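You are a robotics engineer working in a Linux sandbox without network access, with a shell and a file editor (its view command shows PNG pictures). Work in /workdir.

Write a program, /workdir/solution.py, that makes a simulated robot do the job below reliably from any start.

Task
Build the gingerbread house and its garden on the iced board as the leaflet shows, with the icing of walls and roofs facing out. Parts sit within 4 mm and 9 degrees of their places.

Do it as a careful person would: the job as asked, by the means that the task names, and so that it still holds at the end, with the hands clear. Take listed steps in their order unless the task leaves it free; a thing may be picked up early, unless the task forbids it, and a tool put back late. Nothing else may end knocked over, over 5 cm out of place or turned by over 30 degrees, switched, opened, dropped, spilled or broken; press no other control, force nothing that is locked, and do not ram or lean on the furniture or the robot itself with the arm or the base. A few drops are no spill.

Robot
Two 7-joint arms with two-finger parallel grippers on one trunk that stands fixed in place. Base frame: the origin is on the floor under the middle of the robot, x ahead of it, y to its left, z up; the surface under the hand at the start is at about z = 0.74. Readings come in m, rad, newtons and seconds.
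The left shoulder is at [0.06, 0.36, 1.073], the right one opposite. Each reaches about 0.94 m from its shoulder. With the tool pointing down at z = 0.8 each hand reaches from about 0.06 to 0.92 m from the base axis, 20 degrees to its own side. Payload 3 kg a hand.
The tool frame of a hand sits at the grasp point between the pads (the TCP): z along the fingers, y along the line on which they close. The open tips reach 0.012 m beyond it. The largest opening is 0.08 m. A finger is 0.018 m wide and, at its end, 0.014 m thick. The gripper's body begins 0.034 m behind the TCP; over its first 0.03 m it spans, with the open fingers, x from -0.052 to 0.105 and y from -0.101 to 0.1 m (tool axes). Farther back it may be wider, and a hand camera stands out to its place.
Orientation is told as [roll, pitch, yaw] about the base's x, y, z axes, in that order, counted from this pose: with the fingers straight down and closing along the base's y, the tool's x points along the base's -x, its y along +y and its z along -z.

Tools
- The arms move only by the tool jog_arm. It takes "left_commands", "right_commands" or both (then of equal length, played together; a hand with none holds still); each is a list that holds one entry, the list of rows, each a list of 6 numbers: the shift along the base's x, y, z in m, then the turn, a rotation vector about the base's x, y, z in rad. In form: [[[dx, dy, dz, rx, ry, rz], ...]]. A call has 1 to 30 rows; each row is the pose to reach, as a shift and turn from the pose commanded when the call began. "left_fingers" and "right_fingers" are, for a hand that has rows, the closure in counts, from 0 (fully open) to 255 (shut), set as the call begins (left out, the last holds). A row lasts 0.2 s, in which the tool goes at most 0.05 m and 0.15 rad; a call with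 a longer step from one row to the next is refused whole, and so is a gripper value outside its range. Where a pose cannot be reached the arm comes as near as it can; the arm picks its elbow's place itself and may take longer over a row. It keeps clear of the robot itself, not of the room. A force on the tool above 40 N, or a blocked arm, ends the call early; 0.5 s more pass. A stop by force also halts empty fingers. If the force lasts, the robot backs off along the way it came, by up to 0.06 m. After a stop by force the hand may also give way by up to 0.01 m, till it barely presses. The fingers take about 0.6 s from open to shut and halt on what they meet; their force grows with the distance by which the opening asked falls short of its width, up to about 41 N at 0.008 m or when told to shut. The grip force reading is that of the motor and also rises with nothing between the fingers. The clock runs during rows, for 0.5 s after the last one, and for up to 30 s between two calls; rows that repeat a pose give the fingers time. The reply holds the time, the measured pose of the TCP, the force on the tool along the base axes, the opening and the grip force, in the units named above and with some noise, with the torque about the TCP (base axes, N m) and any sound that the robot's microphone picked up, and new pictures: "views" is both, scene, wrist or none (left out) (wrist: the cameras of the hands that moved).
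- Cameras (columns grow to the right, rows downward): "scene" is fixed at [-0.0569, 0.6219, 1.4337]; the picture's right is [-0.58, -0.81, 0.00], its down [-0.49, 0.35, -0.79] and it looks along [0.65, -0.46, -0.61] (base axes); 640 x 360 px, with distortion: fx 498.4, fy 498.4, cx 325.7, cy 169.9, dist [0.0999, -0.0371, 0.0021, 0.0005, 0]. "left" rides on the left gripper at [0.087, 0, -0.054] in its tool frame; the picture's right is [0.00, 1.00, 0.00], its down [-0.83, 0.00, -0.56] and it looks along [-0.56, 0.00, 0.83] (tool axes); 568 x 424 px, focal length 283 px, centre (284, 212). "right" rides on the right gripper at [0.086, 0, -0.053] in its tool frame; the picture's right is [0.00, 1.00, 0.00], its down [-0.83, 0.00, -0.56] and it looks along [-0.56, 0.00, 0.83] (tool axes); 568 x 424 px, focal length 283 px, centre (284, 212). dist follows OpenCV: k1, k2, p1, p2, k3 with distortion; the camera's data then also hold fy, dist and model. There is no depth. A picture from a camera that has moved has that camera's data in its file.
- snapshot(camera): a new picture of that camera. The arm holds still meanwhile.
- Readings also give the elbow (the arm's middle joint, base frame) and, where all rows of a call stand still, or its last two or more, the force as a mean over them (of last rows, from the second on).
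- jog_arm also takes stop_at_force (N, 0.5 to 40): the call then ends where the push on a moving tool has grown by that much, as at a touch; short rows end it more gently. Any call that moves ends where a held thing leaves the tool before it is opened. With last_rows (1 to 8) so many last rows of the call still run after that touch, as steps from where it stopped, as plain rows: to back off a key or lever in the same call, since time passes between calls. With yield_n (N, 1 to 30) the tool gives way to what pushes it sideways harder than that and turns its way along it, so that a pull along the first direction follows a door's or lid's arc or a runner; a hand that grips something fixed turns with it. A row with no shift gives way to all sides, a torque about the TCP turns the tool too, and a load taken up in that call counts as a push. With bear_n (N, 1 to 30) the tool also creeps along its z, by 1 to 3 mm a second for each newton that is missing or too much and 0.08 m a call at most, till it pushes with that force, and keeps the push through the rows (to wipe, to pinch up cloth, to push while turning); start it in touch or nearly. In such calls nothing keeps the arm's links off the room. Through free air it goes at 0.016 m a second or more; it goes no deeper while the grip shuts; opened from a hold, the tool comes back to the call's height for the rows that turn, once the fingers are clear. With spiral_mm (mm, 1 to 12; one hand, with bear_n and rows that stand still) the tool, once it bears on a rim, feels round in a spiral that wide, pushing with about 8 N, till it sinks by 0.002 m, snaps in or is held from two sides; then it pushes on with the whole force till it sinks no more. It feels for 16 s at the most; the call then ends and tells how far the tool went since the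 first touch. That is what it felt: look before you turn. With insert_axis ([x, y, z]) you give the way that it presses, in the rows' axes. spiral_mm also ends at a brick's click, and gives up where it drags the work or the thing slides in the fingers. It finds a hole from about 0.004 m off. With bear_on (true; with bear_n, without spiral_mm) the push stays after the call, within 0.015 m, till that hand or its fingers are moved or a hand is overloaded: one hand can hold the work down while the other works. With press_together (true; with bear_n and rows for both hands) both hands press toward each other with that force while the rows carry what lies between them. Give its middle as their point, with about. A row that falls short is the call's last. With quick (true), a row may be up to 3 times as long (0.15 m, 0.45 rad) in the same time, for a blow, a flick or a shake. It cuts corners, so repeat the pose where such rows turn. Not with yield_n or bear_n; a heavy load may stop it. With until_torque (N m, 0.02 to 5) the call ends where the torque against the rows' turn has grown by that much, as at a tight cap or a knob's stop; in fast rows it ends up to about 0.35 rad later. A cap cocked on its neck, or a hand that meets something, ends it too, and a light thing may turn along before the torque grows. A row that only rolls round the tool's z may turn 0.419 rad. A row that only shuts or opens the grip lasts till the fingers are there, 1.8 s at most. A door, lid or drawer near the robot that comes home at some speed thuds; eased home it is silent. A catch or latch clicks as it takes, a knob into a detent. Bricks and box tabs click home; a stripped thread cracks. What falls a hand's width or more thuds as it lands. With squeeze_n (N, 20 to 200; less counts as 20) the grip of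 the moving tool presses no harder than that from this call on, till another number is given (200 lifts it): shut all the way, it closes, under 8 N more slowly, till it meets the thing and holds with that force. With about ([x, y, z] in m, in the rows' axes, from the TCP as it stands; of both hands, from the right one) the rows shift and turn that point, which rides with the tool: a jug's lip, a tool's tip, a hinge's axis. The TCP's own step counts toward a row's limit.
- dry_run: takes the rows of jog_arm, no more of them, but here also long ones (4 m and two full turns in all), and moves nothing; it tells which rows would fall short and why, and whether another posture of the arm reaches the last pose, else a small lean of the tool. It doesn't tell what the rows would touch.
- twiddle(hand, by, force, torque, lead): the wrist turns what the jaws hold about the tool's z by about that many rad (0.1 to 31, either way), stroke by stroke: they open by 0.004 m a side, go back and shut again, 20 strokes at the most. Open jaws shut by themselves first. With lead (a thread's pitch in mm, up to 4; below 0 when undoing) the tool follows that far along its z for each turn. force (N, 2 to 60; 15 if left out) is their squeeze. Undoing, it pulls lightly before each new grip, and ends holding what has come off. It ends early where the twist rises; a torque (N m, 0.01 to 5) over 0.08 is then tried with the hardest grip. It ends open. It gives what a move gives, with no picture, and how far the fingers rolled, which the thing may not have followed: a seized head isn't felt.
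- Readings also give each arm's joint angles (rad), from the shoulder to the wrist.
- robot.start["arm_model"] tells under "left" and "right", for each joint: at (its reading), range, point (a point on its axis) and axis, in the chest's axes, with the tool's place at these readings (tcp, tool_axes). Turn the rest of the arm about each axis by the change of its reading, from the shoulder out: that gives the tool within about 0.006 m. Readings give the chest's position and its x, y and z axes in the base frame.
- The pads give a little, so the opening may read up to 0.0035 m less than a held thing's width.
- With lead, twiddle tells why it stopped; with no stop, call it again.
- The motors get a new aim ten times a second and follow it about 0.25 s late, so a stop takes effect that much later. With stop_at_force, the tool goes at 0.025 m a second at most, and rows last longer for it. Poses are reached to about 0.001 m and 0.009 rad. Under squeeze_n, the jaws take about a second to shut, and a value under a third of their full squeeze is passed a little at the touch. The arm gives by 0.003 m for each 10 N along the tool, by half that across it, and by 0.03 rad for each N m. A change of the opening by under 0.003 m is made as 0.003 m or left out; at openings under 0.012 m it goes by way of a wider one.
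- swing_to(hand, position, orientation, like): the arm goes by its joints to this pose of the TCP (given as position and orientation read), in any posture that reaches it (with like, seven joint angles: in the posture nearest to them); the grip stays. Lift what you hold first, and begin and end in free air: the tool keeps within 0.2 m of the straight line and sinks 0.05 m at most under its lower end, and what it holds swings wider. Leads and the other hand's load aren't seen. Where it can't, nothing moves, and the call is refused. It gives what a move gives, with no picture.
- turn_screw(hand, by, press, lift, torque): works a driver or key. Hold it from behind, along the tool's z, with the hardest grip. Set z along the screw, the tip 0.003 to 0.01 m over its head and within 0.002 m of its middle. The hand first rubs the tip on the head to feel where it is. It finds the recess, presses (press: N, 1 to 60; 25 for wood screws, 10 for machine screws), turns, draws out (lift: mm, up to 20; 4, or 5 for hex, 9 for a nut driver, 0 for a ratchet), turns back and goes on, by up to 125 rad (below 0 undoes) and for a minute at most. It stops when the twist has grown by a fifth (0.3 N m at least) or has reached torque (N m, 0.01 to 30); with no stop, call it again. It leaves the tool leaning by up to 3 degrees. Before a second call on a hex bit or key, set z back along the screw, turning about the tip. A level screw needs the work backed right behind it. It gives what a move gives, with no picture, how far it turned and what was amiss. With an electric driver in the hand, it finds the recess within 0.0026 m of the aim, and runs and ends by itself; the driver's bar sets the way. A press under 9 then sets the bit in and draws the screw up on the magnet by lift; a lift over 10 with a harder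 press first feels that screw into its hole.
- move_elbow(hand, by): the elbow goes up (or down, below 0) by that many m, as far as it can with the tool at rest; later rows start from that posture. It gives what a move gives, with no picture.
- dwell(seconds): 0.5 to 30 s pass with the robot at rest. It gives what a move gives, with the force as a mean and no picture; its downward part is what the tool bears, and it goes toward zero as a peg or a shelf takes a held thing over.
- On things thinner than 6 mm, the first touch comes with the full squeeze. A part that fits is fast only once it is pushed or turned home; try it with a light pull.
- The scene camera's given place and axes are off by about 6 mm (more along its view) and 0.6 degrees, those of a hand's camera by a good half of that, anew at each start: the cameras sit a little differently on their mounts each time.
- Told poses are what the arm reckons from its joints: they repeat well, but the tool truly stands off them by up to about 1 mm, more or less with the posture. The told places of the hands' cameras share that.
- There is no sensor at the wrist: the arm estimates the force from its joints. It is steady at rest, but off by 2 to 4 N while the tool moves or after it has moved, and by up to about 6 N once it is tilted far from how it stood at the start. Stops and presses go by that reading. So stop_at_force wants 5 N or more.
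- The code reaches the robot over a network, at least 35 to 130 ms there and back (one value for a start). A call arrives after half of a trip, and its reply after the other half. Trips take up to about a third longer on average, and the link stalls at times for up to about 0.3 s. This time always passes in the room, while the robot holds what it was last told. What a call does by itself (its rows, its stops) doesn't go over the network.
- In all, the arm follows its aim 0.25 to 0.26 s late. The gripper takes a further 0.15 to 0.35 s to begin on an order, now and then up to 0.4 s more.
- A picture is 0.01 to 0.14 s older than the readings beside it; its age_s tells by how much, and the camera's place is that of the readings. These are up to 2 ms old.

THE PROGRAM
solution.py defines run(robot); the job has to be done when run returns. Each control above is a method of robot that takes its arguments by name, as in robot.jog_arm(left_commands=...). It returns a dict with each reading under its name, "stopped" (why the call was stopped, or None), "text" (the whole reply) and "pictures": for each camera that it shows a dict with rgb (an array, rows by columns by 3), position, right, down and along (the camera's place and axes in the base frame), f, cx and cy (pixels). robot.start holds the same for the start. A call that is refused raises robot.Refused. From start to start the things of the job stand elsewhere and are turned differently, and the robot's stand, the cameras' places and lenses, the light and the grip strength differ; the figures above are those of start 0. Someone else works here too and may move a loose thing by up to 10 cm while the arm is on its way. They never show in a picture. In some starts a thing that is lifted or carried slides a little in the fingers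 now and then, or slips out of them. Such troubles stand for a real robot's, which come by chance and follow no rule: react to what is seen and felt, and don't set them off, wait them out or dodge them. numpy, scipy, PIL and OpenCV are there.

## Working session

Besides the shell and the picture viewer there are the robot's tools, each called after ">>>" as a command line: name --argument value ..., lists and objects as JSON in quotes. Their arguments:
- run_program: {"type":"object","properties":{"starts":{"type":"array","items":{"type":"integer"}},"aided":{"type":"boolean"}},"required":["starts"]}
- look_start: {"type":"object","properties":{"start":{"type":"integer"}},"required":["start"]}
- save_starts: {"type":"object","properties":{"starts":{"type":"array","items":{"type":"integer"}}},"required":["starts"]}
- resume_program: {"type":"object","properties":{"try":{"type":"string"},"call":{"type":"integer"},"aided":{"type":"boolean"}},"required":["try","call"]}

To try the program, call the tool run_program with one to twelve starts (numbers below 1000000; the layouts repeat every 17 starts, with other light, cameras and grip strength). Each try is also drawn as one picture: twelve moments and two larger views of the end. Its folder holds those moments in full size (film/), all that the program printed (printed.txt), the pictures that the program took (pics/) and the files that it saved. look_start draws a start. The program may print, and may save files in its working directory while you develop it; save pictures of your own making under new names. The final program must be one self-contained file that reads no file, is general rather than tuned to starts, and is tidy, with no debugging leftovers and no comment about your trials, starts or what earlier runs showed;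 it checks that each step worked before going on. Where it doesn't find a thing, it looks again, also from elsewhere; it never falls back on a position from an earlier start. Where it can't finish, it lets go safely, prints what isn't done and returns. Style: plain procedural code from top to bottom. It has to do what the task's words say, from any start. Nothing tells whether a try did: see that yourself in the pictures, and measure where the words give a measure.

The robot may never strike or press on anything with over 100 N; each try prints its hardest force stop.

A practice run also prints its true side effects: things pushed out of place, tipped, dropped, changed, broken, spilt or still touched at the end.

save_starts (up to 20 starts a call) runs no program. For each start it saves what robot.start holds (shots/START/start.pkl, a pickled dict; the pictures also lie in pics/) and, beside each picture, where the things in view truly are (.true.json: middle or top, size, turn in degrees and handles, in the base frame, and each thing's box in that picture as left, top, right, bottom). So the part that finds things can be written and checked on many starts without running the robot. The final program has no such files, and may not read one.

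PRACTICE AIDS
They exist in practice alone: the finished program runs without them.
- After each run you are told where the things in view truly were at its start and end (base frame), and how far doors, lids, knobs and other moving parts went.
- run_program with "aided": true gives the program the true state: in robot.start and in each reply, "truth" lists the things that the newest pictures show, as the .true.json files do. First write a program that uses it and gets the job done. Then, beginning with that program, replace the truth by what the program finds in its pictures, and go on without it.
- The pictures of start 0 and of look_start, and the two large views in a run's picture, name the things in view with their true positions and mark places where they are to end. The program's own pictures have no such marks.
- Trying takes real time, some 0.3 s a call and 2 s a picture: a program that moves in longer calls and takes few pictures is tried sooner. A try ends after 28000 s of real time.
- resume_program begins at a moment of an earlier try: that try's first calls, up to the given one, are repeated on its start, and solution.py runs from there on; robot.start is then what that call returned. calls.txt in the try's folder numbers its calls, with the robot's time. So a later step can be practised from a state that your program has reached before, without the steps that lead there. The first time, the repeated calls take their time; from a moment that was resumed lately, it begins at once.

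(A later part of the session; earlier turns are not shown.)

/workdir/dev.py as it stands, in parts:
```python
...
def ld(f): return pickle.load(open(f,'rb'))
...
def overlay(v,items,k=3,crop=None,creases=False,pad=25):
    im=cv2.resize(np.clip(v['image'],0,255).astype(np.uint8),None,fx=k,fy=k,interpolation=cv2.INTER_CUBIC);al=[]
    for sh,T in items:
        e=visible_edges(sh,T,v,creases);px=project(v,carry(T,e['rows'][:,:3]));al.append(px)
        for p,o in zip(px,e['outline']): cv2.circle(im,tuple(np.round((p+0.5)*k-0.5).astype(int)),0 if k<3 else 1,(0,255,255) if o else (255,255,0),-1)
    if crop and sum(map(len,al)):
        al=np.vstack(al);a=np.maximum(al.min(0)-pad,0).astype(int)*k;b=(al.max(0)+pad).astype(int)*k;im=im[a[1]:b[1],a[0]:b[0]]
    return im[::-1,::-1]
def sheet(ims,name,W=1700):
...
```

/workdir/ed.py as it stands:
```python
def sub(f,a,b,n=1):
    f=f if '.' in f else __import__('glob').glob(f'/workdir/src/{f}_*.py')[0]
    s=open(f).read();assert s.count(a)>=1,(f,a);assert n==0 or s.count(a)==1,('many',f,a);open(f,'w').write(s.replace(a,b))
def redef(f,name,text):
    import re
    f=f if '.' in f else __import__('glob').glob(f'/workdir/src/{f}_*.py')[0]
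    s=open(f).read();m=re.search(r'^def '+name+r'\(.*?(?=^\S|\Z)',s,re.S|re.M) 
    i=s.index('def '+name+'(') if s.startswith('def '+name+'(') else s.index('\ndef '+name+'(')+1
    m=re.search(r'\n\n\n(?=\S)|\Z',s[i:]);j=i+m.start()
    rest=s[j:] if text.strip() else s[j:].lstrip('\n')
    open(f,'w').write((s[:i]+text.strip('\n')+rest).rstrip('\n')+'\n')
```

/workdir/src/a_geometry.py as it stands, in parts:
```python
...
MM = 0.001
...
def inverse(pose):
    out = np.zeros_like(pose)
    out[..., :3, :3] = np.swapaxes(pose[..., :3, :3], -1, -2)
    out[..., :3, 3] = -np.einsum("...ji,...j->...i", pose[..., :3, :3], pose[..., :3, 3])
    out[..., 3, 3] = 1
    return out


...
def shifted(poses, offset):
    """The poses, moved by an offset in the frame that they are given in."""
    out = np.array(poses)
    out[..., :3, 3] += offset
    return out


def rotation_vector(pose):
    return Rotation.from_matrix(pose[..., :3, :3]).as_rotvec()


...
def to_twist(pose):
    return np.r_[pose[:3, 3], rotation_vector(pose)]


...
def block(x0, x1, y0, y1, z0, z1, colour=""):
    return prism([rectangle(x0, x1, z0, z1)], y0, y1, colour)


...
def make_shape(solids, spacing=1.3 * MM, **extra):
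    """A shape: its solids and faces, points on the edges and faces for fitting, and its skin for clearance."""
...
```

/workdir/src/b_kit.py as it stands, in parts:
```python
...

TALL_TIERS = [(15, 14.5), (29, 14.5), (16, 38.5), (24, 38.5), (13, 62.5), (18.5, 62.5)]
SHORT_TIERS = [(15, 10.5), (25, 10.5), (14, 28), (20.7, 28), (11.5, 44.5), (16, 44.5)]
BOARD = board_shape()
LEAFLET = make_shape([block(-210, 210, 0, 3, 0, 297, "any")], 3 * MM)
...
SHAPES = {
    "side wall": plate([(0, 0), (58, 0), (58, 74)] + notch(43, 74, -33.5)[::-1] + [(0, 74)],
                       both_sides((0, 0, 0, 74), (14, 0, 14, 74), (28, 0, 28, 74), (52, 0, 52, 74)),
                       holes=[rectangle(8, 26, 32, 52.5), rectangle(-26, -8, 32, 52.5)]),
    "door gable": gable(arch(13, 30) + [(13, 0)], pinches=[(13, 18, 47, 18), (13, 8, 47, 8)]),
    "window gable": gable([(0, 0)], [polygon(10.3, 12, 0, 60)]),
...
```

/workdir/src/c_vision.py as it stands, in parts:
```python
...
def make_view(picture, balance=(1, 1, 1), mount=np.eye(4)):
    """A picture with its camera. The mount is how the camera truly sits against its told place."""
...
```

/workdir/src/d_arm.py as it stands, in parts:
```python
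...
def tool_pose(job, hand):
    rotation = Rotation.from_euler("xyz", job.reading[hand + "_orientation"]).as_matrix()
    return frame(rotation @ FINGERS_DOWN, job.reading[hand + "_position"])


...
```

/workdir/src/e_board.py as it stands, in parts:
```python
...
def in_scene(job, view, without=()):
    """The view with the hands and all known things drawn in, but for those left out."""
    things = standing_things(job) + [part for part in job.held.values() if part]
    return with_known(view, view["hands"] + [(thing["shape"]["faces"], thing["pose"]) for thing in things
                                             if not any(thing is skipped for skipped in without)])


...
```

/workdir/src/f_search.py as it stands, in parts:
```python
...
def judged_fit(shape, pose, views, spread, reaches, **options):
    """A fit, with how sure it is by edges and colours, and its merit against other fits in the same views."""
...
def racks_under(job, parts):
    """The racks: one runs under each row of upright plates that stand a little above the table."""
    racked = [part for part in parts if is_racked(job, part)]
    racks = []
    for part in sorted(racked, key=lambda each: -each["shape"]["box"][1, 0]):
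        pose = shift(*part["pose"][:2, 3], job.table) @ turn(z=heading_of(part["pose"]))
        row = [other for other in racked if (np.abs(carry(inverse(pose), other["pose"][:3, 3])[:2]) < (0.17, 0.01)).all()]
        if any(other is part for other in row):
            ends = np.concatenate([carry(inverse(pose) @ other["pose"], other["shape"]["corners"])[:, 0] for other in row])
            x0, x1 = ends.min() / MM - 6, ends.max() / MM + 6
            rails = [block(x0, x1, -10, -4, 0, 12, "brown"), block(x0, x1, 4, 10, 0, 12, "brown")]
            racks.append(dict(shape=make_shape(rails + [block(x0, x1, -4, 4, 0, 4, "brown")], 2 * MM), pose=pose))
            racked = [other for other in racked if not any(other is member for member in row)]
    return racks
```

```bash
cd /workdir && cut -c1-190 runs/013_start22/log.txt | grep -v END
```

```text
[68 107s]     search chimney s0.45 [ 512.  -700.7  812.8][-25.8  13.  -76.1]
[68 107s]   TABLE 36s missing ['chimney'] 1
[68 107s]   TABLE 1s missing [] 0
[68 107s] STEP left wall
[68 107s] PLAN side wall 11s l w6 p[-34   0  61] z[ 0.   -0.26 -0.97] c0.5 g8.0 s0.0 > l w6 p[-34   0  61] z[-0.26 -0.   -0.97] c0.5 g8.0 s0.0 GOAL
[70 141s]   watch [ 583.7 -240.   894.3][ -63.2 -121.4  -93.4]
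[73 146s]   grip s0.58 n10 [-0.3 -0.3 -0.8][-0.3 -0.1 -0.1]  TRUE[-0.5 -1.6  1.5] yaw-90.0 tilt0
[77 153s]   opening 0.0062 F [-1.3, -0.6, -0.6]
[83 162s]   held s0.98 n546 0.1s change [-1.6  1.5  1. ][ 0.3 -0.4  0.1] goal [-2.2  1.5 39.5][ 0.4 -0.6  0.5]  TRUE[ 0.5 -1.3  0.1] yaw-179.0 tilt1
[87 166s]   held s0.96 n542 0.1s change [-0.  -0.5 -0.5][ 0.1 -0.1 -0.1] goal [ 0.1 -0.7 10.3][ 0.1  0.  -0.1]  TRUE[ 0.7 -1.3  0.3] yaw-180.0 tilt0
[90 170s]   held s0.94 n445 0.1s change [ 0.2 -0.3  0.3][-0.5 -0.1  0. ] goal [ 0.6 -0.6  0.7][-0.5 -0.  -0. ]  TRUE[ 0.3 -1.8  0.9] yaw-180.0 tilt0
[94 175s]   PLACED side wall [ 0.5 -0.2 -0.1][ 0.   0.1 -0. ] TRUE[ 0.3 -1.9  0.7] yaw180.0 tilt0
[94 175s] STEP right wall
[94 175s] PLAN side wall 8s r w6 p[34  0 61] z[-0.    0.26 -0.97] c0.5 g8.0 s0.0 > r w6 p[34  0 61] z[-0.26 -0.   -0.97] c0.5 g8.0 s0.0 GOAL
[96 188s]   watch [547.4 160.8 994.7][128.7  34.2  14.9]
[100 196s]   grip s0.69 n24 [ 2.2 -1.1 -0.4][-0.  -2.2  0.1]  TRUE[-1.5  0.7  1.1] yaw-90.0 tilt0
[104 203s]   opening 0.0065 F [-3.0, 1.0, 0.7]
[110 212s]   held s0.91 n527 0.1s change [-1.4  0.5  0.8][-0.4  0.1  0. ] goal [-1.1  0.7 40.4][-0.2  0.1  0.1]  TRUE[ 0.6 -0.9  0.2] yaw0.0 tilt0
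[113 215s]   held s0.91 n571 0.1s change [-0.1  0.4 -0.5][ 0.3 -0.1  0. ] goal [ 0.4 -0.1 11.3][0.  0.  0.2]  TRUE[ 0.2 -0.9  0.3] yaw0.0 tilt0
[116 219s]   held s0.93 n463 0.1s change [-0.  -0.1  0.3][-0.2 -0.1  0. ] goal [ 0.1 -0.2  1.1][-0.2 -0.   0.2]  TRUE[ 0.6 -0.9  0.5] yaw0.0 tilt0
[120 224s]   PLACED side wall [ 0.  -0.4 -0.1][0.  0.1 0.2] TRUE[ 0.5 -0.7  0.7] yaw0.0 tilt0
[120 224s] STEP rear gable
[120 224s] PLAN window gable 6s r w6 p[-1  0 84] z[ 0.    0.26 -0.97] c0.1 g8.0 s0.0 > r w6 p[-1  0 84] z[ 0.   -0.26 -0.97] c0.1 g8.0 s0.0 GOAL
[123 237s]   watch [430.2  74.2 947.8][140.1 -18.2  97.7]
[126 242s] TROUBLE the window gable is not where it was s0.00 n0
[158 316s]   NEAR [ 0.76 -0.24  0.76] 0s missing [] 0
[158 316s] STEP rear gable
[158 316s] PLAN window gable 5s r w6 p[15  0 72] z[ 0.    0.26 -0.97] c0.2 g8.0 s0.0 > r w6 p[15  0 72] z[ 0.   -0.26 -0.97] c0.3 g7.2 s0.0 GOAL
[160 328s]   watch [458.2 141.1 948.8][71.3 84.4 13. ]
[163 330s]   grip s0.50 n8 [-0.6 -1.8  0.4][-0.2  0.   0.5]  TRUE[0.  0.8 0.8] yaw-90.0 tilt0
[167 337s]   opening 0.0065 F [-0.2, 0.7, 2.2]
[174 350s]   held s0.86 n534 0.1s change [-0.3 -0.6 -0.5][-0.9 -0.3  0.1] goal [-0.7 -0.8 85.8][-0.9  0.   0.2]  TRUE[ 0.1 -1.2  0.6] yaw90.0 tilt0
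[178 354s]   held s0.86 n486 0.1s change [-0.1  0.   0.2][-0.  -0.1  0.1] goal [-0.1 -0.6 69.2][-0.3  0.1  0.3]  TRUE[ 0.5 -0.8  1. ] yaw90.0 tilt1
[183 366s]   held s0.83 n227 0.1s change [-0.  -0.4  0.5][-0.2  0.   0.2] goal [ 0.  -0.5  0.8][-0.4  0.1 -0. ]  TRUE[ 0.3 -1.   0.3] yaw90.0 tilt0
[187 370s]   PLACED window gable [-0.2 -0.2 -0.1][ 0.   0.1 -0.6] TRUE[ 0.6 -0.8  1.2] yaw90.0 tilt0
[187 370s] STEP front gable
[187 370s] PLAN door gable 9s l w6 p[ 0  0 83] z[-0.  0. -1.] c0.0 g8.0 s0.0 > l w6 p[ 0  0 83] z[ 0. -0. -1.] c0.0 g8.0 s0.0 GOAL
[189 388s]   watch [ 429.4 -183.8  993.6][104.  113.4  88.6]
[192 393s]   grip s0.86 n107 [-0.2 -0.6 -0.2][ 0.7 -1.   0.2]  TRUE[-0.3 -0.9  1.6] yaw-90.0 tilt0
[196 400s]   opening 0.0065 F [0.1, -2.0, -0.1]
[202 408s]   held s0.80 n426 0.1s change [ 0.9 -0.5  0.3][ 0.6 -1.   1.1] goal [ 1.4 -0.5 86.5][ 0.5 -0.9  1.1]  TRUE[-0.3 -0.6  0.9] yaw-90.0 tilt1
[206 412s]   held s0.86 n349 0.1s change [ 0.3 -0.5  0.1][-0.5 -0.1  0.1] goal [ 0.6 -0.6 69.5][-0.6  0.1  0.3]  TRUE[-0.1 -0.6  0.9] yaw-91.0 tilt2
[211 423s]   held s0.71 n239 0.2s change [-0.1  0.1  0.5][-0.  -0.1  0.2] goal [ 0.5 -0.1  1.7][-0.2 -0.3  0.4]  TRUE[-0.8 -0.7  0.6] yaw-91.0 tilt1
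[215 428s]   PLACED door gable [0.6 0.4 0. ][0.  0.1 0.4] TRUE[-0.1 -1.   1.2] yaw-91.0 tilt1
[215 428s] STEP door
[215 428s] PLAN door 7s r w6 p[ 1  0 37] z[-0.04 -0.71 -0.71] c0.4 g8.0 s0.0 > r w6 p[ 1  0 37] z[-0.    0.71 -0.71] c1.1 g6.1 s0.0 REST
[217 441s]   watch [792.7 429.8 854. ][107.4 -29.1 -20.3]
[220 448s]   grip s0.89 n118 [-0.6  0.2  0. ][-0.6  0.1  1.3]  TRUE[ 0.4 -0.9  0.9] yaw-90.0 tilt0
[224 455s]   opening 0.0062 F [0.8, 1.0, 1.1]
[232 469s]   held s0.78 n142 0.1s change [0.2 2.8 2.5][0.2 0.6 0.2] goal [ 0.2  2.4 30.2][0.2 0.3 0.3]  TRUE[ 0.1 -2.7 -0.3] yaw90.0 tilt2
[235 473s]   held s0.77 n179 0.1s change [-0.8 -3.8 -0.9][-3.4  1.4  0.1] goal [-1.3 -4.  10.3][-3.2  1.7  0.4]  TRUE[-0.  -0.4 -0.1] yaw90.0 tilt2
[239 476s]   held s0.91 n168 0.1s change [-0.8 -0.1 -0.1][-0.1  0.1 -0.1] goal [-0.7 -0.2 11. ][-0.1  0.1 -0.1]  TRUE[ 0.1 -0.1 -0.2] yaw90.0 tilt2
[240 476s]   STOP right stopped in row 7 (right hand): the force on the tool changed by as muc F [-1.2, 0.0, 0.8] at [0.6813, 0.2343, 0.7874]
[243 481s]   held s0.79 n167 0.1s change [-0.2  0.5  0.1][-0.7  0.5  0.3] goal [0.1 0.4 9.4][-0.7  0.3  0.1]  TRUE[ 0.1 -1.   0.5] yaw90.0 tilt3
[246 484s]   held s0.86 n129 0.1s change [0.4 0.9 0.1][ 0.9 -0.   0.3] goal [-0.5  1.3 14.8][0.2 0.3 0.4]  TRUE[ 0.8 -1.6 -0. ] yaw90.0 tilt3
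[249 486s]   held s0.86 n116 0.1s change [-0.4 -1.8 -0.4][-1.6 -0.1 -0. ] goal [-0.4 -1.8 10.6][-1.4  0.2  0.4]  TRUE[ 0.7 -0.1  0.3] yaw90.0 tilt3
[253 491s]   held s0.86 n109 0.1s change [ 0.1 -0.3 -0.3][-0.7  0.2 -0.2] goal [-0.7 -0.5  0.5][-1.   0.2 -0.2]  TRUE[ 1.  -0.2  0.4] yaw89.0 tilt3
[257 496s]   PLACED door [0.7 2.4 0. ][-0.   0.   2.1] TRUE[-0.3 -1.8  0.8] yaw89.0 tilt0
[257 496s] STEP door
[257 496s] PLAN door 5s l w6 p[-7  0 45] z[-0.03  0.71 -0.71] c0.9 g8.0 s0.0 > l w6 p[-7  0 45] z[ 0.58  0.41 -0.71] c1.7 g2.7 s0.0 GOAL
[261 516s]   watch [ 499.8 -341.8  909. ][ 18.5 139.7  97.7]
[264 521s]   grip s0.95 n112 [-1.1 -0.4  0.1][ 0.3  0.3 -2.2]  TRUE[ 0.7 -1.3  0.8] yaw89.0 tilt0
[268 528s]   opening 0.0056 F [0.0, -2.1, -1.7]
[275 537s]   held s0.89 n177 0.1s change [-1.5 -0.8  0.5][-1.4  0.8  0.2] goal [-1.7 -0.5 28.6][-1.7  0.9  0.2]  TRUE[ 0.3 -0.8  0.5] yaw35.0 tilt1
[279 541s]   held s0.85 n106 0.1s change [0.4 0.1 0.3][ 0.5 -0.7  0.2] goal [ 0.5  0.5 11.3][-0.  -0.7  0.4]  TRUE[ 0.6 -0.3 -0.4] yaw35.0 tilt1
[282 545s]   held s0.61 n66 0.1s change [-0.   0.   0.4][-1.2  1.6  0. ] goal [ 0.1 -0.1  1.1][-1.2  1.   0.4]  TRUE[-0.5 -1.1 -0.1] yaw35.0 tilt1
[286 550s]   REVIEW door gable [-2.  -0.5  2.1][-0.  0. -1.] s0.05
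[286 550s]   PLACED door [-0.6  0.5  0. ][0.  0.1 0.1] TRUE[ 0.4 -1.2  0.8] yaw35.0 tilt0
```

```bash
cd /workdir && cut -c1-190 runs/013_start9/log.txt | grep -v END | grep -v "^.* STEP" | awk 'NR<12 || NR>20' | head -90
```

```text
[70 128s]     search chimney s0.29 [611.9 590.6 740.8][ -4.2   5.4 105.6]
[70 128s]   TABLE 35s missing ['chimney'] 1
[70 128s]     search chimney s0.38 [612.4 594.5 740.7][  0.7  -3.  164.4]
[70 128s]   TABLE 1s missing ['chimney'] 1
[84 184s]     search chimney s0.34 [613.3 592.7 740.7][ -2.3   3.4 166.7]
[84 184s]     search chimney s0.56 [610.9 594.  740.9][ 2.2  2.4 60.4]
[84 184s]   NEAR [0.61 0.59 0.76] 2s missing [] 0
[84 184s] PLAN side wall 10s l w6 p[45  0 61] z[-0. -0. -1.] c0.7 g6.4 s0.0 > l w6 p[45  0 61] z[ 0.  0. -1.] c0.7 g8.0 s0.0 GOAL
[86 203s]   watch [760.7 -29.  946.4][  -0.7 -156.   -89.8]
[89 209s] TROUBLE the side wall is not where it was s0.33 n11
[118 260s]   NEAR [0.78 0.44 0.76] 2s missing [] 0
[147 322s]   watch [ 667.5 -180.6  925.6][ 19.1 139.7  97.6]
[150 327s]   grip s0.85 n63 [ 1.  -0.2  1.2][ 0.5 -0.7  0.2]  TRUE[-1.2  0.7 -0.3] yaw-90.0 tilt0
[154 334s]   opening 0.0063 F [-3.0, -1.4, 1.1]
[160 342s]   held s0.95 n414 0.1s change [-0.4  0.1 -1.5][ 0.  -0.2 -0.1] goal [-0.4 -0.2 41.1][ 0.2 -0.2 -0.3]  TRUE[ 0.8 -0.3  0.9] yaw0.0 tilt1
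[164 347s]   held s0.97 n457 0.1s change [-0.7 -0.1 -0. ][-0.1  0.   0. ] goal [-0.4 -0.1 11.1][ 0.1 -0.2 -0.3]  TRUE[0.8 0.6 0.9] yaw0.0 tilt1
[168 352s]   held s0.93 n318 0.1s change [3.4 0.  1.4][ 0.  -2.7  0.1] goal [ 3.7 -0.2  3.6][ 0.1 -3.3 -0.2]  TRUE[0.6 0.6 1.4] yaw0.0 tilt4
[171 355s]   held s0.93 n423 0.1s change [0.4 0.5 0.9][ 0.2 -0.7 -0.1] goal [ 3.3  0.5 15.3][-0.  -3.   0.1]  TRUE[ 0.8 -0.1  0.7] yaw0.0 tilt3
[175 359s]   held s0.89 n425 0.1s change [-0.5 -0.6 -0.5][-0.2  0.6 -0. ] goal [-0.1 -0.9 10.1][-0.2  1.   0. ]  TRUE[0.7 0.3 0.9] yaw0.0 tilt0
[179 362s]   held s0.96 n429 0.1s change [0.9 0.3 0.4][ 0.1 -0.6  0.1] goal [ 0.7  0.2 10.9][ 0.  -0.1  0.2]  TRUE[0.6 0.2 0.1] yaw0.0 tilt0
[182 366s]   held s0.95 n315 0.1s change [-0.8 -0.1 -0.8][-0.   0.4 -0.1] goal [-1.  -0.4  0.2][0.  0.2 0.1]  TRUE[ 1.1 -0.1  0.7] yaw0.0 tilt0
[186 371s]   PLACED side wall [-0.7 -0.4  0. ][-0.   0.   0.1] TRUE[ 0.9 -0.1  1. ] yaw0.0 tilt0
[186 371s] PLAN window gable 6s r w6 p[ 1  0 90] z[ 0.14  0.5  -0.86] c1.4 g8.0 s1.1 > r w6 p[ 1  0 90] z[ 0.    0.5  -0.87] c1.6 g8.0 s0.0 REST
[188 382s]   watch [557.2  92.9 945.7][77.1 92.3 12.2]
[193 391s]   grip s0.86 n156 [-0.3  0.4  0.4][ 0.   0.5 -0.2]  TRUE[ 0.1 -0.3  1. ] yaw-90.0 tilt0
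[197 398s]   opening 0.0063 F [-0.2, -0.9, 2.2]
[202 403s]   held s0.82 n464 0.1s change [-0.3 -0.7 -0.1][-0.6 -0.  -0.1] goal [-0.5 -0.5 28. ][-0.5 -0.1  0.1]  TRUE[ 0.8 -0.6  0.6] yaw-90.0 tilt0
[206 407s]   held s0.83 n392 0.1s change [-0.4  0.1  0. ][-0.1  0.1 -0.1] goal [-0.2  0.2 11. ][-0.1  0.2  0.1]  TRUE[ 0.3 -0.9  0.5] yaw-90.0 tilt0
[209 411s]   held s0.88 n290 0.1s change [-0.2 -0.  -0.1][-0.1  0.2 -0.1] goal [-0.9 -0.3  0.4][-0.3  0.6 -0.1]  TRUE[ 0.7 -0.6  1.2] yaw-90.0 tilt0
[213 416s]   PLACED window gable [-0.7 -0.2  0. ][-0. -0. -0.] TRUE[-0.1 -0.4  1.5] yaw-90.0 tilt0
[213 416s] PLAN window gable 6s l w6 p[ 2  0 84] z[-0.   -0.5  -0.87] c0.2 g8.0 s0.0 > l w6 p[ 2  0 84] z[ 0.    0.5  -0.87] c0.5 g8.0 s0.0 GOAL
[213 416s]   watch None
[215 429s] TROUBLE the left hand was stopped on its way: out of reach s0.76 n219
[217 429s]   STOP right stopped in row 3 (left hand): the force on the tool passed its limit a F [2.4, -1.6, -0.3] at [0.7736, -0.0865, 0.883]
[217 430s] TROUBLE the right hand was stopped on its way: stopped in row 3 (left hand): the force on the tool passed its limit at 54 N (the readings are from after the stop) (hand on the oth
[217 430s] PLAN window gable 5s l w6 p[-17   0  79] z[-0.   -0.26 -0.97] c0.8 g8.0 s0.0 > l w6 p[-17   0  79] z[ 0.    0.26 -0.97] c0.9 g7.5 s0.0 GOAL
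[217 430s]   watch None
[219 440s] TROUBLE the left hand was stopped on its way: out of reach s0.76 n219
[221 440s]   STOP right stopped in row 3 (left hand): the force on the tool passed its limit a F [1.5, -1.5, 0.2] at [0.7656, -0.1063, 0.8922]
[221 441s] TROUBLE the right hand was stopped on its way: stopped in row 3 (left hand): the force on the tool passed its limit at 55 N (the readings are from after the stop) (hand on the oth
[221 441s] PLAN window gable 6s l w6 p[-7  0 79] z[-0.   -0.26 -0.97] c0.4 g8.0 s0.0 > l w6 p[-7  0 79] z[ 0.    0.26 -0.97] c1.1 g8.0 s0.0 GOAL
[221 441s]   watch None
[223 441s]   STOP right stopped in row 3 (left hand): the force on the tool passed its limit a F [1.2, 0.2, -0.7] at [0.7508, -0.1268, 0.8966]
[223 450s] TROUBLE the right hand was stopped on its way: stopped in row 3 (left hand): the force on the tool passed its limit at 53 N (the readings are from after the stop) (hand on the oth
[225 450s]   STOP right stopped in row 3 (right hand): the force on the tool passed its limit  F [0.4, -0.6, 0.4] at [0.7366, -0.1447, 0.907]
[225 451s] TROUBLE the right hand was stopped on its way: stopped in row 3 (right hand): the force on the tool passed its limit at 55 N (the readings are from after the stop) (hand on the ot
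[225 451s] PLAN window gable 6s l w6 p[21  0 87] z[-0.   -0.5  -0.87] c1.0 g8.0 s0.0 > l w6 p[21  0 87] z[ 0.    0.5  -0.87] c1.2 g8.0 s0.0 GOAL
[225 451s]   watch None
[227 451s]   STOP right stopped in row 3 (right hand): the force on the tool passed its limit  F [0.9, -1.1, 0.0] at [0.7229, -0.1659, 0.9146]
[227 460s] TROUBLE the right hand was stopped on its way: stopped in row 3 (right hand): the force on the tool passed its limit at 53 N (the readings are from after the stop) (hand on the ot
[229 460s]   STOP right stopped in row 3 (left hand): the force on the tool passed its limit a F [0.8, -2.5, 1.0] at [0.7068, -0.1868, 0.9232]
[229 462s] TROUBLE the right hand was stopped on its way: stopped in row 3 (left hand): the force on the tool passed its limit at 56 N (the readings are from after the stop) (hand on the oth
[229 462s] PLAN window gable 5s l w6 p[10  0 84] z[ 0.08 -0.26 -0.96] c0.8 g8.0 s0.6 > l w6 p[10  0 84] z[ 0.    0.26 -0.97] c1.4 g8.0 s0.0 GOAL
[229 462s]   watch None
[231 473s] TROUBLE the right hand was stopped on its way: out of reach s0.76 n219
[233 479s] TROUBLE the left hand was stopped on its way: out of reach s0.76 n219
[233 479s] PLAN window gable 5s l w6 p[-55   0  50] z[-0.   -0.26 -0.97] c1.4 g8.0 s0.0 > l w6 p[-55   0  50] z[ 0.    0.26 -0.97] c1.6 g7.7 s0.0 GOAL
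[233 479s]   watch None
[237 494s]   grip s0.89 n69 [-1.2 -1.   0.8][-0.8 -0.1 -0.2]  TRUE[ 1.2 -0.2  0.9] yaw-90.0 tilt0
[241 501s]   opening 0.0061 F [-0.3, -0.2, 1.7]
[249 519s]   watch [ 624.8 -113.1  976.9][ -82.  -117.   -99.1]
[251 521s]   held s0.97 n299 0.1s change [-0.1 -0.1 -0.7][-0.2  0.3 -0.2] goal [-0.1 -0.1 85.2][-0.1  0.4 -0.3]  TRUE[-0.1  0.6  1.3] yaw90.0 tilt1
[255 525s]   held s0.76 n259 0.1s change [-0.  -0.3 -0.2][-0.7 -0.2 -0.3] goal [-0.2 -0.1 69.2][-0.8 -0.1 -0.2]  TRUE[-0.6 -0.   1.5] yaw90.0 tilt1
[260 536s]   held s0.96 n142 0.1s change [-0.2  0.6  0.3][0.7 0.1 0.4] goal [-0.4  1.3  1.3][0.6 0.4 0.5]  TRUE[ 0.3 -0.1  0.4] yaw90.0 tilt0
[264 541s]   PLACED window gable [-0.3  0.6 -0. ][-0.   0.   0.7] TRUE[ 0.3 -0.1  1.5] yaw90.0 tilt0
[264 541s] PLAN door gable 7s l w6 p[-1  0 84] z[-0.    0.26 -0.97] c0.4 g8.0 s0.0 > l w6 p[-1  0 84] z[ 0.    0.26 -0.97] c0.4 g8.0 s0.0 GOAL
[266 552s]   watch [516.8  -2.3 949.4][ 98.7 106.9 101.3]
[270 557s]   grip s0.47 n91 [ 0.4 -2.   0.4][-0.1  0.  -0.8]  TRUE[-0.9  2.1  1.1] yaw-90.0 tilt0
[274 564s]   opening 0.0061 F [0.7, 0.0, 1.2]
[280 574s]   held s0.79 n434 0.1s change [-2.7  3.1 -1.2][ 0.2  1.6 -1.4] goal [-2.4  3.1 85.5][ 0.3  1.5 -1.1]  TRUE[ 1.5 -0.4  1.1] yaw-90.0 tilt0
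[284 578s]   held s0.77 n292 0.1s change [ 1.1 -0.1 -0.9][-0.7 -0.6  0.6] goal [ 1.  -0.3 68.1][-0.9 -0.4  0.4]  TRUE[ 0.4 -1.2  2.7] yaw-89.0 tilt1
[288 581s]   held s0.77 n314 0.1s change [-1.2 -1.2 -0.5][-0.3  0.6 -0.5] goal [-1.3 -1.4 68.5][-0.3  0.7 -0.6]  TRUE[ 0.9 -0.4  3.1] yaw-89.0 tilt1
[292 585s]   held s0.77 n302 0.1s change [0.8 0.8 0.5][ 0.1 -0.5  0.4] goal [ 1.  -0.1 69.9][ 0.  -0.3  0.3]  TRUE[ 0.3 -0.5  2.6] yaw-89.0 tilt2
[294 586s]   STOP left stopped in row 24 (left hand): the force on the tool changed by as muc F [-0.9, 0.4, 1.0] at [0.7179, 0.1973, 0.8779]
[297 594s]   held s0.74 n205 0.2s change [ 0.8 -0.8  0.3][-0.7 -0.6  0.3] goal [ 1.4 -0.1 32.5][-0.8 -0.3  0.7]  TRUE[-0.  -1.3  2.3] yaw-89.0 tilt1
[300 598s]   held s0.75 n320 0.1s change [ 0.8  1.2 -0.1][ 0.4 -0.3  0.3] goal [ 2.   0.7 73.4][-0.1 -1.1  0.5]  TRUE[-0.  -1.4  2.2] yaw-89.0 tilt1
[304 602s]   held s0.75 n295 0.1s change [ 0.2  0.4 -0.1][ 0.3 -0.2  0.1] goal [ 0.3  0.1 69.1][ 0.4 -0.3 -0.3]  TRUE[ 0.  -2.3  2.5] yaw-90.0 tilt0
[306 603s]   STOP left stopped in row 23 (left hand): the force on the tool changed by as muc F [-0.4, 0.6, 0.1] at [0.7168, 0.1949, 0.8775]
[309 611s]   held s0.76 n207 0.1s change [-0.  -0.   0.4][-0.2 -0.2  0.2] goal [ 0.3 -0.5 31.2][ 0.3 -0.4 -0.1]  TRUE[-0.9 -1.8  2.4] yaw-90.0 tilt0
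[312 615s]   held s0.75 n312 0.2s change [-0.3 -0.5 -0.1][-0.2  0.4 -0.3] goal [-1.5 -0.9 73. ][-0.5  0.2  0.1]  TRUE[ 0.4 -2.2  2.6] yaw-90.0 tilt1
[316 619s]   held s0.76 n293 0.1s change [ 0.3  0.  -0.5][-0.  -0.2  0. ] goal [ 0.6  0.1 68.7][-0.5  0.1  0.2]  TRUE[-0.6 -2.2  3. ] yaw-90.0 tilt1
[321 630s]   held s0.77 n221 0.1s change [0.  0.2 0.9][ 0.2 -0.1  0.1] goal [0.6 1.1 1.9][0.2 0.2 0.3]  TRUE[ 0.4 -2.5  1.7] yaw-90.0 tilt0
[325 635s]   REVIEW side wall [-0.2 -0.8  0. ][ 0.  -0.   0.7] s0.00
[325 635s]   PLACED door gable [0.4 0.  0. ][-0.   0.   0.1] TRUE[-0.3 -0.7  1.5] yaw-90.0 tilt0
[325 635s] PLAN door 4s l w6 p[-7  0 45] z[ 0.02 -0.71 -0.71] c1.1 g8.0 s0.0 > l w6 p[-7  0 45] z[ 0.58  0.4  -0.71] c2.3 g2.0 s0.0 GOAL
[326 635s]   watch None
[332 657s]   grip s0.83 n124 [-0.4 -0.8 -0. ][-0.7 -0.  -1.2]  TRUE[0.9 0.2 1.2] yaw-90.0 tilt0
[336 664s]   opening 0.0059 F [-2.2, -1.5, 1.7]
[344 684s]   watch [ 601.2 -142.8  913.1][ -63.7 -121.2  -93.1]
[346 687s]   held s0.88 n114 0.1s change [ 0.2 -0.3  1.9][-0.1  0.2 -0.2] goal [-3.5  0.3 43.2][-0.3  0.2  0.2]  TRUE[-0.4  0.8 -0. ] yaw35.0 tilt1
```

```bash
cd /workdir && export OMP_NUM_THREADS=1 OPENBLAS_NUM_THREADS=1 && cat >> dev.py <<'EOF'
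def load(run,n):
    f=sorted(glob.glob(f'/workdir/runs/{run}/d{n:04d}_*.pkl' if isinstance(n,int) else f'/workdir/runs/{run}/d{n}*.pkl'))[0];d=ld(f)
    job=SimpleNamespace(robot=None,random=np.random.default_rng(1),watching=None,overview=[],**{k:d[k] for k in('reading','table','in_hand','width','stands','mount','balance','lens','arms','aim','setbacks')})
    job.parts=[dict(kind=k,shape=SHAPES[k],pose=T) for k,T in d['parts']];job.held={h:job.parts[i[0]] if i else None for h,i in d['held'].items()}
    job.board=dict(shape=BOARD,pose=d['board']);job.leaflet=dict(shape=LEAFLET,pose=d['leaflet'],margin=3*MM);job.fixtures=[job.leaflet,job.board]
    for T,b in d['racks']: job.fixtures.append(dict(shape=rack_shape(b[0,0]/MM,b[1,0]/MM),pose=T))
    vs=[]
    for v in d['views']:
        p=dict(v['picture'],rgb=cv2.imdecode(v['picture']['rgb'],1)[...,::-1]);m=make_view(p,job.balance[v['hand']]);vs.append(dict(v,picture=p,image=m['image'],maps=m['maps']))
    return job,vs,d
def tw(T): t=to_twist(T);return f"{(t[:3]*1000).round(1)}{np.degrees(t[3:]).round(1)}"
def rel(a,b): return f"{((a[:3,3]-b[:3,3])*1000).round(1)}{np.degrees(rotation_vector(a@inverse(b))).round(1)}"
EOF
python - <<'EOF'
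from ed import *
sub('f','''            x0, x1 = ends.min() / MM - 6, ends.max() / MM + 6
            rails = [block(x0, x1, -10, -4, 0, 12, "brown"), block(x0, x1, 4, 10, 0, 12, "brown")]
            racks.append(dict(shape=make_shape(rails + [block(x0, x1, -4, 4, 0, 4, "brown")], 2 * MM), pose=pose))
''','''            racks.append(dict(shape=rack_shape(ends.min() / MM - 6, ends.max() / MM + 6), pose=pose))
''')
sub('b','''TALL_TIERS =''','''def rack_shape(x0, x1):
    rails = [block(x0, x1, -10, -4, 0, 12, "brown"), block(x0, x1, 4, 10, 0, 12, "brown")]
    return make_shape(rails + [block(x0, x1, -4, 4, 0, 4, "brown")], 2 * MM)


TALL_TIERS =''')
EOF
cat > t12.py <<'EOF'
exec(open('dev.py').read())
ims=[]
for run,n in (('013_start22',126),('013_start22',163),('013_start22',73)):
    job,vs,d=load(run,n);k=d.get('kind','window gable');v=vs[-1];part=[p for p in job.parts if p['kind']==k and np.linalg.norm(p['pose'][:3,3]-d['fit'][:3,3])<.02][0]
    ims.append(overlay(in_scene(job,v,[part]),[(part['shape'],d['fit'])],1,creases=True))
job,vs,d=load('013_start9',304);p=job.held[d['hand']]
for v in vs: 
    ims.append(overlay(in_scene(job,v,[p]),[(p['shape'],d['fit']),(BOARD,job.board['pose'])],2,crop=True,creases=True,pad=5));print(rel(v['camera'],v['by_arm']))
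sheet(ims,'a',1750)
EOF
python t12.py
```

```text
[-0.9  1.5 -0.1][-0.   0.1 -0. ]
[-0.1  1.5 -1.3][-0.1 -0.2 -0. ]
```

View /workdir/pics/a.png

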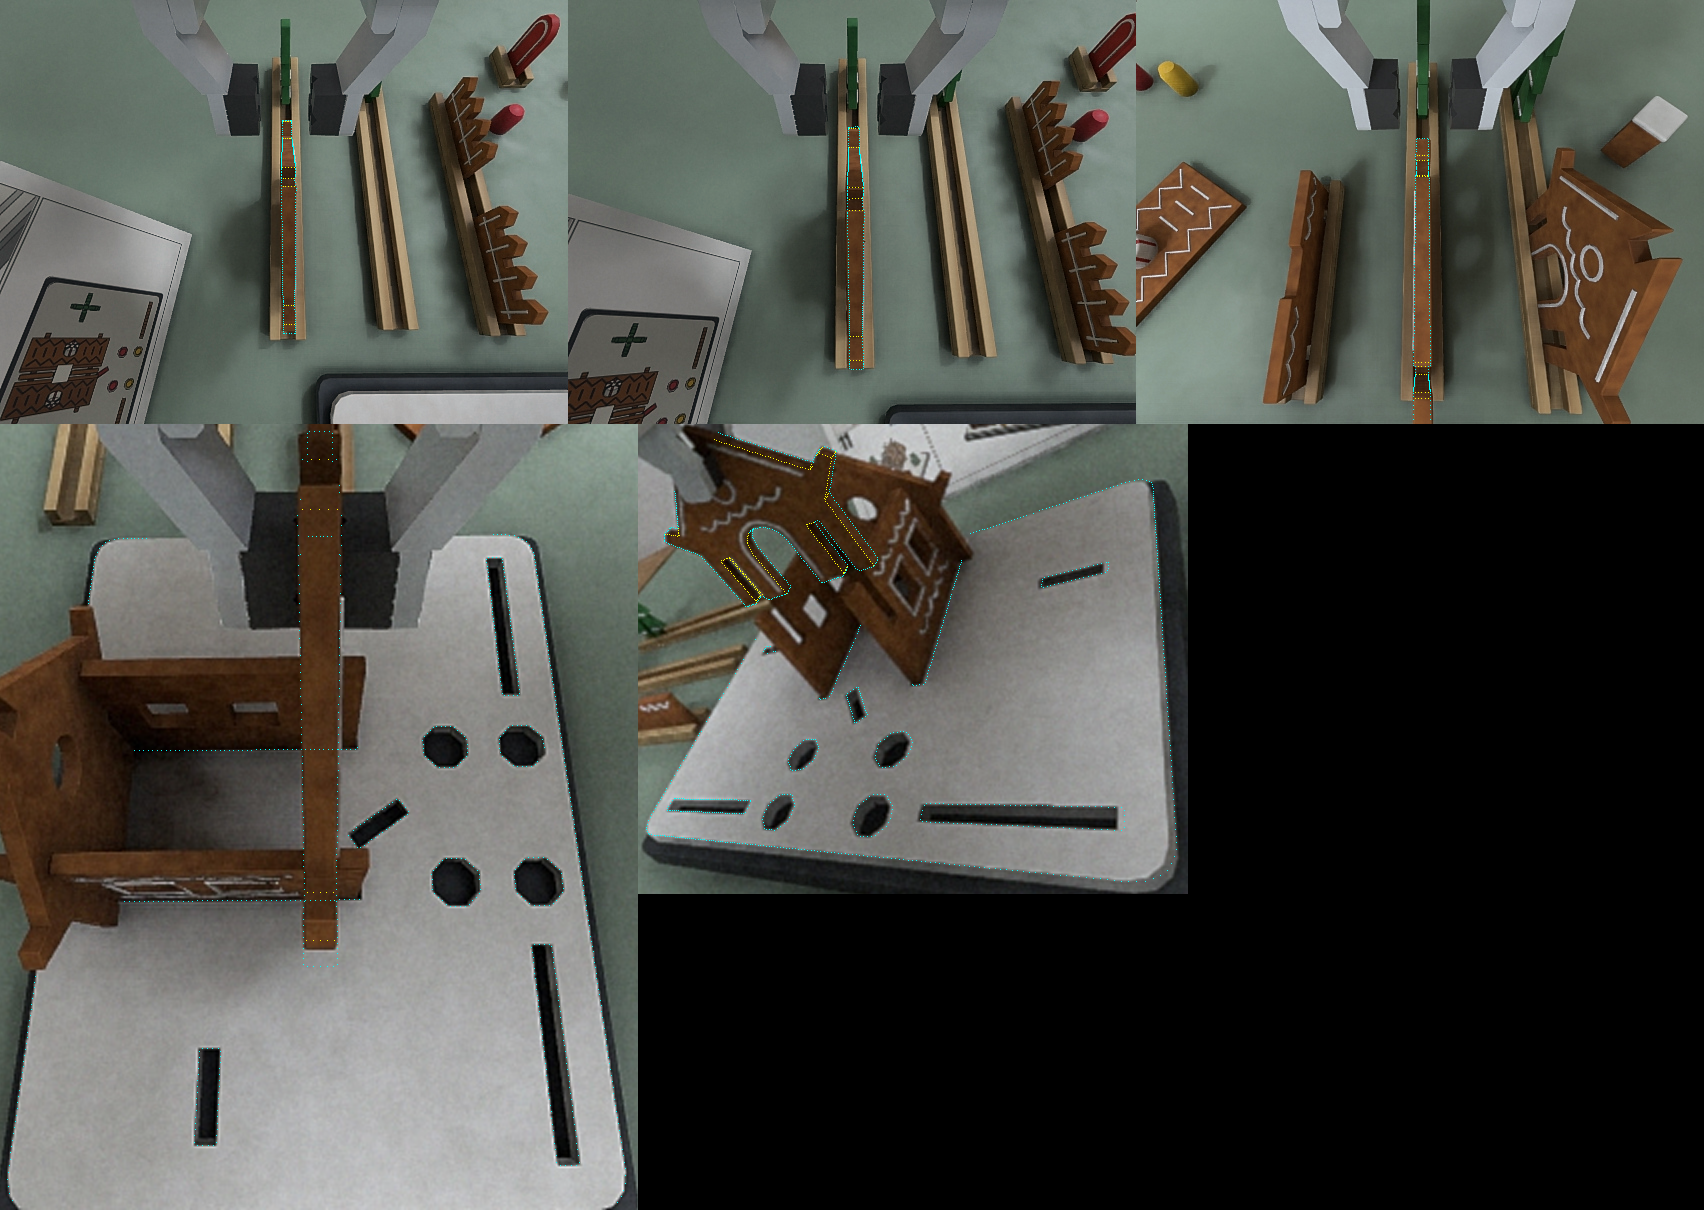

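```bash
cd /workdir && export OMP_NUM_THREADS=1 OPENBLAS_NUM_THREADS=1 && cat > t12.py <<'EOF'
exec(open('dev.py').read())
ims=[]
job,vs,d=load('013_start9',304);p=job.held[d['hand']];sh=p['shape'];tool=tool_pose(job,'left')
V=[in_scene(job,v,[p]) for v in vs];spread=np.array([4 * MM, 0.7 * MM, 4 * MM, 0.015, 0.07, 0.015])
for off in ((0,0,0),(0,-2,1.5)):
  for reaches in ((5,4,3,2,2,2),(12,12,10,8,5,4,3,2,2,2)):
    f=judged_fit(sh,shifted(d['fit'],np.array(off)*MM),V,spread,reaches,about=tool,creases=True);print(off,rel(f.pose,d['fit']),f.sureness,f.merit)
for T in (d['fit'],shifted(d['fit'],(0,-2*MM,1.5*MM))):
    ims.append(overlay(V[1],[(sh,T)],6,crop=True,creases=True,pad=5))
    ims.append(overlay(V[0],[(sh,T)],3,crop=True,creases=True,pad=15))
sheet(ims,'a',2000)
EOF
python t12.py
```

```text
(0, 0, 0) [0.  0.1 0.1][ 0.1 -0.   0. ] 0.75 0.0024530457252746034
(0, 0, 0) [-2.9 -2.3 -0.1][ 0.5  1.7 -1.1] 0.7429467084639498 0.0023076094499795132
(0, -2, 1.5) [-2.9 -2.5  0.6][-0.   1.7 -1.1] 0.7670807453416149 0.0023381493325498187
(0, -2, 1.5) [-2.9 -2.3 -0.1][ 0.5  1.7 -1.1] 0.7460815047021944 0.0023172598878272795
```

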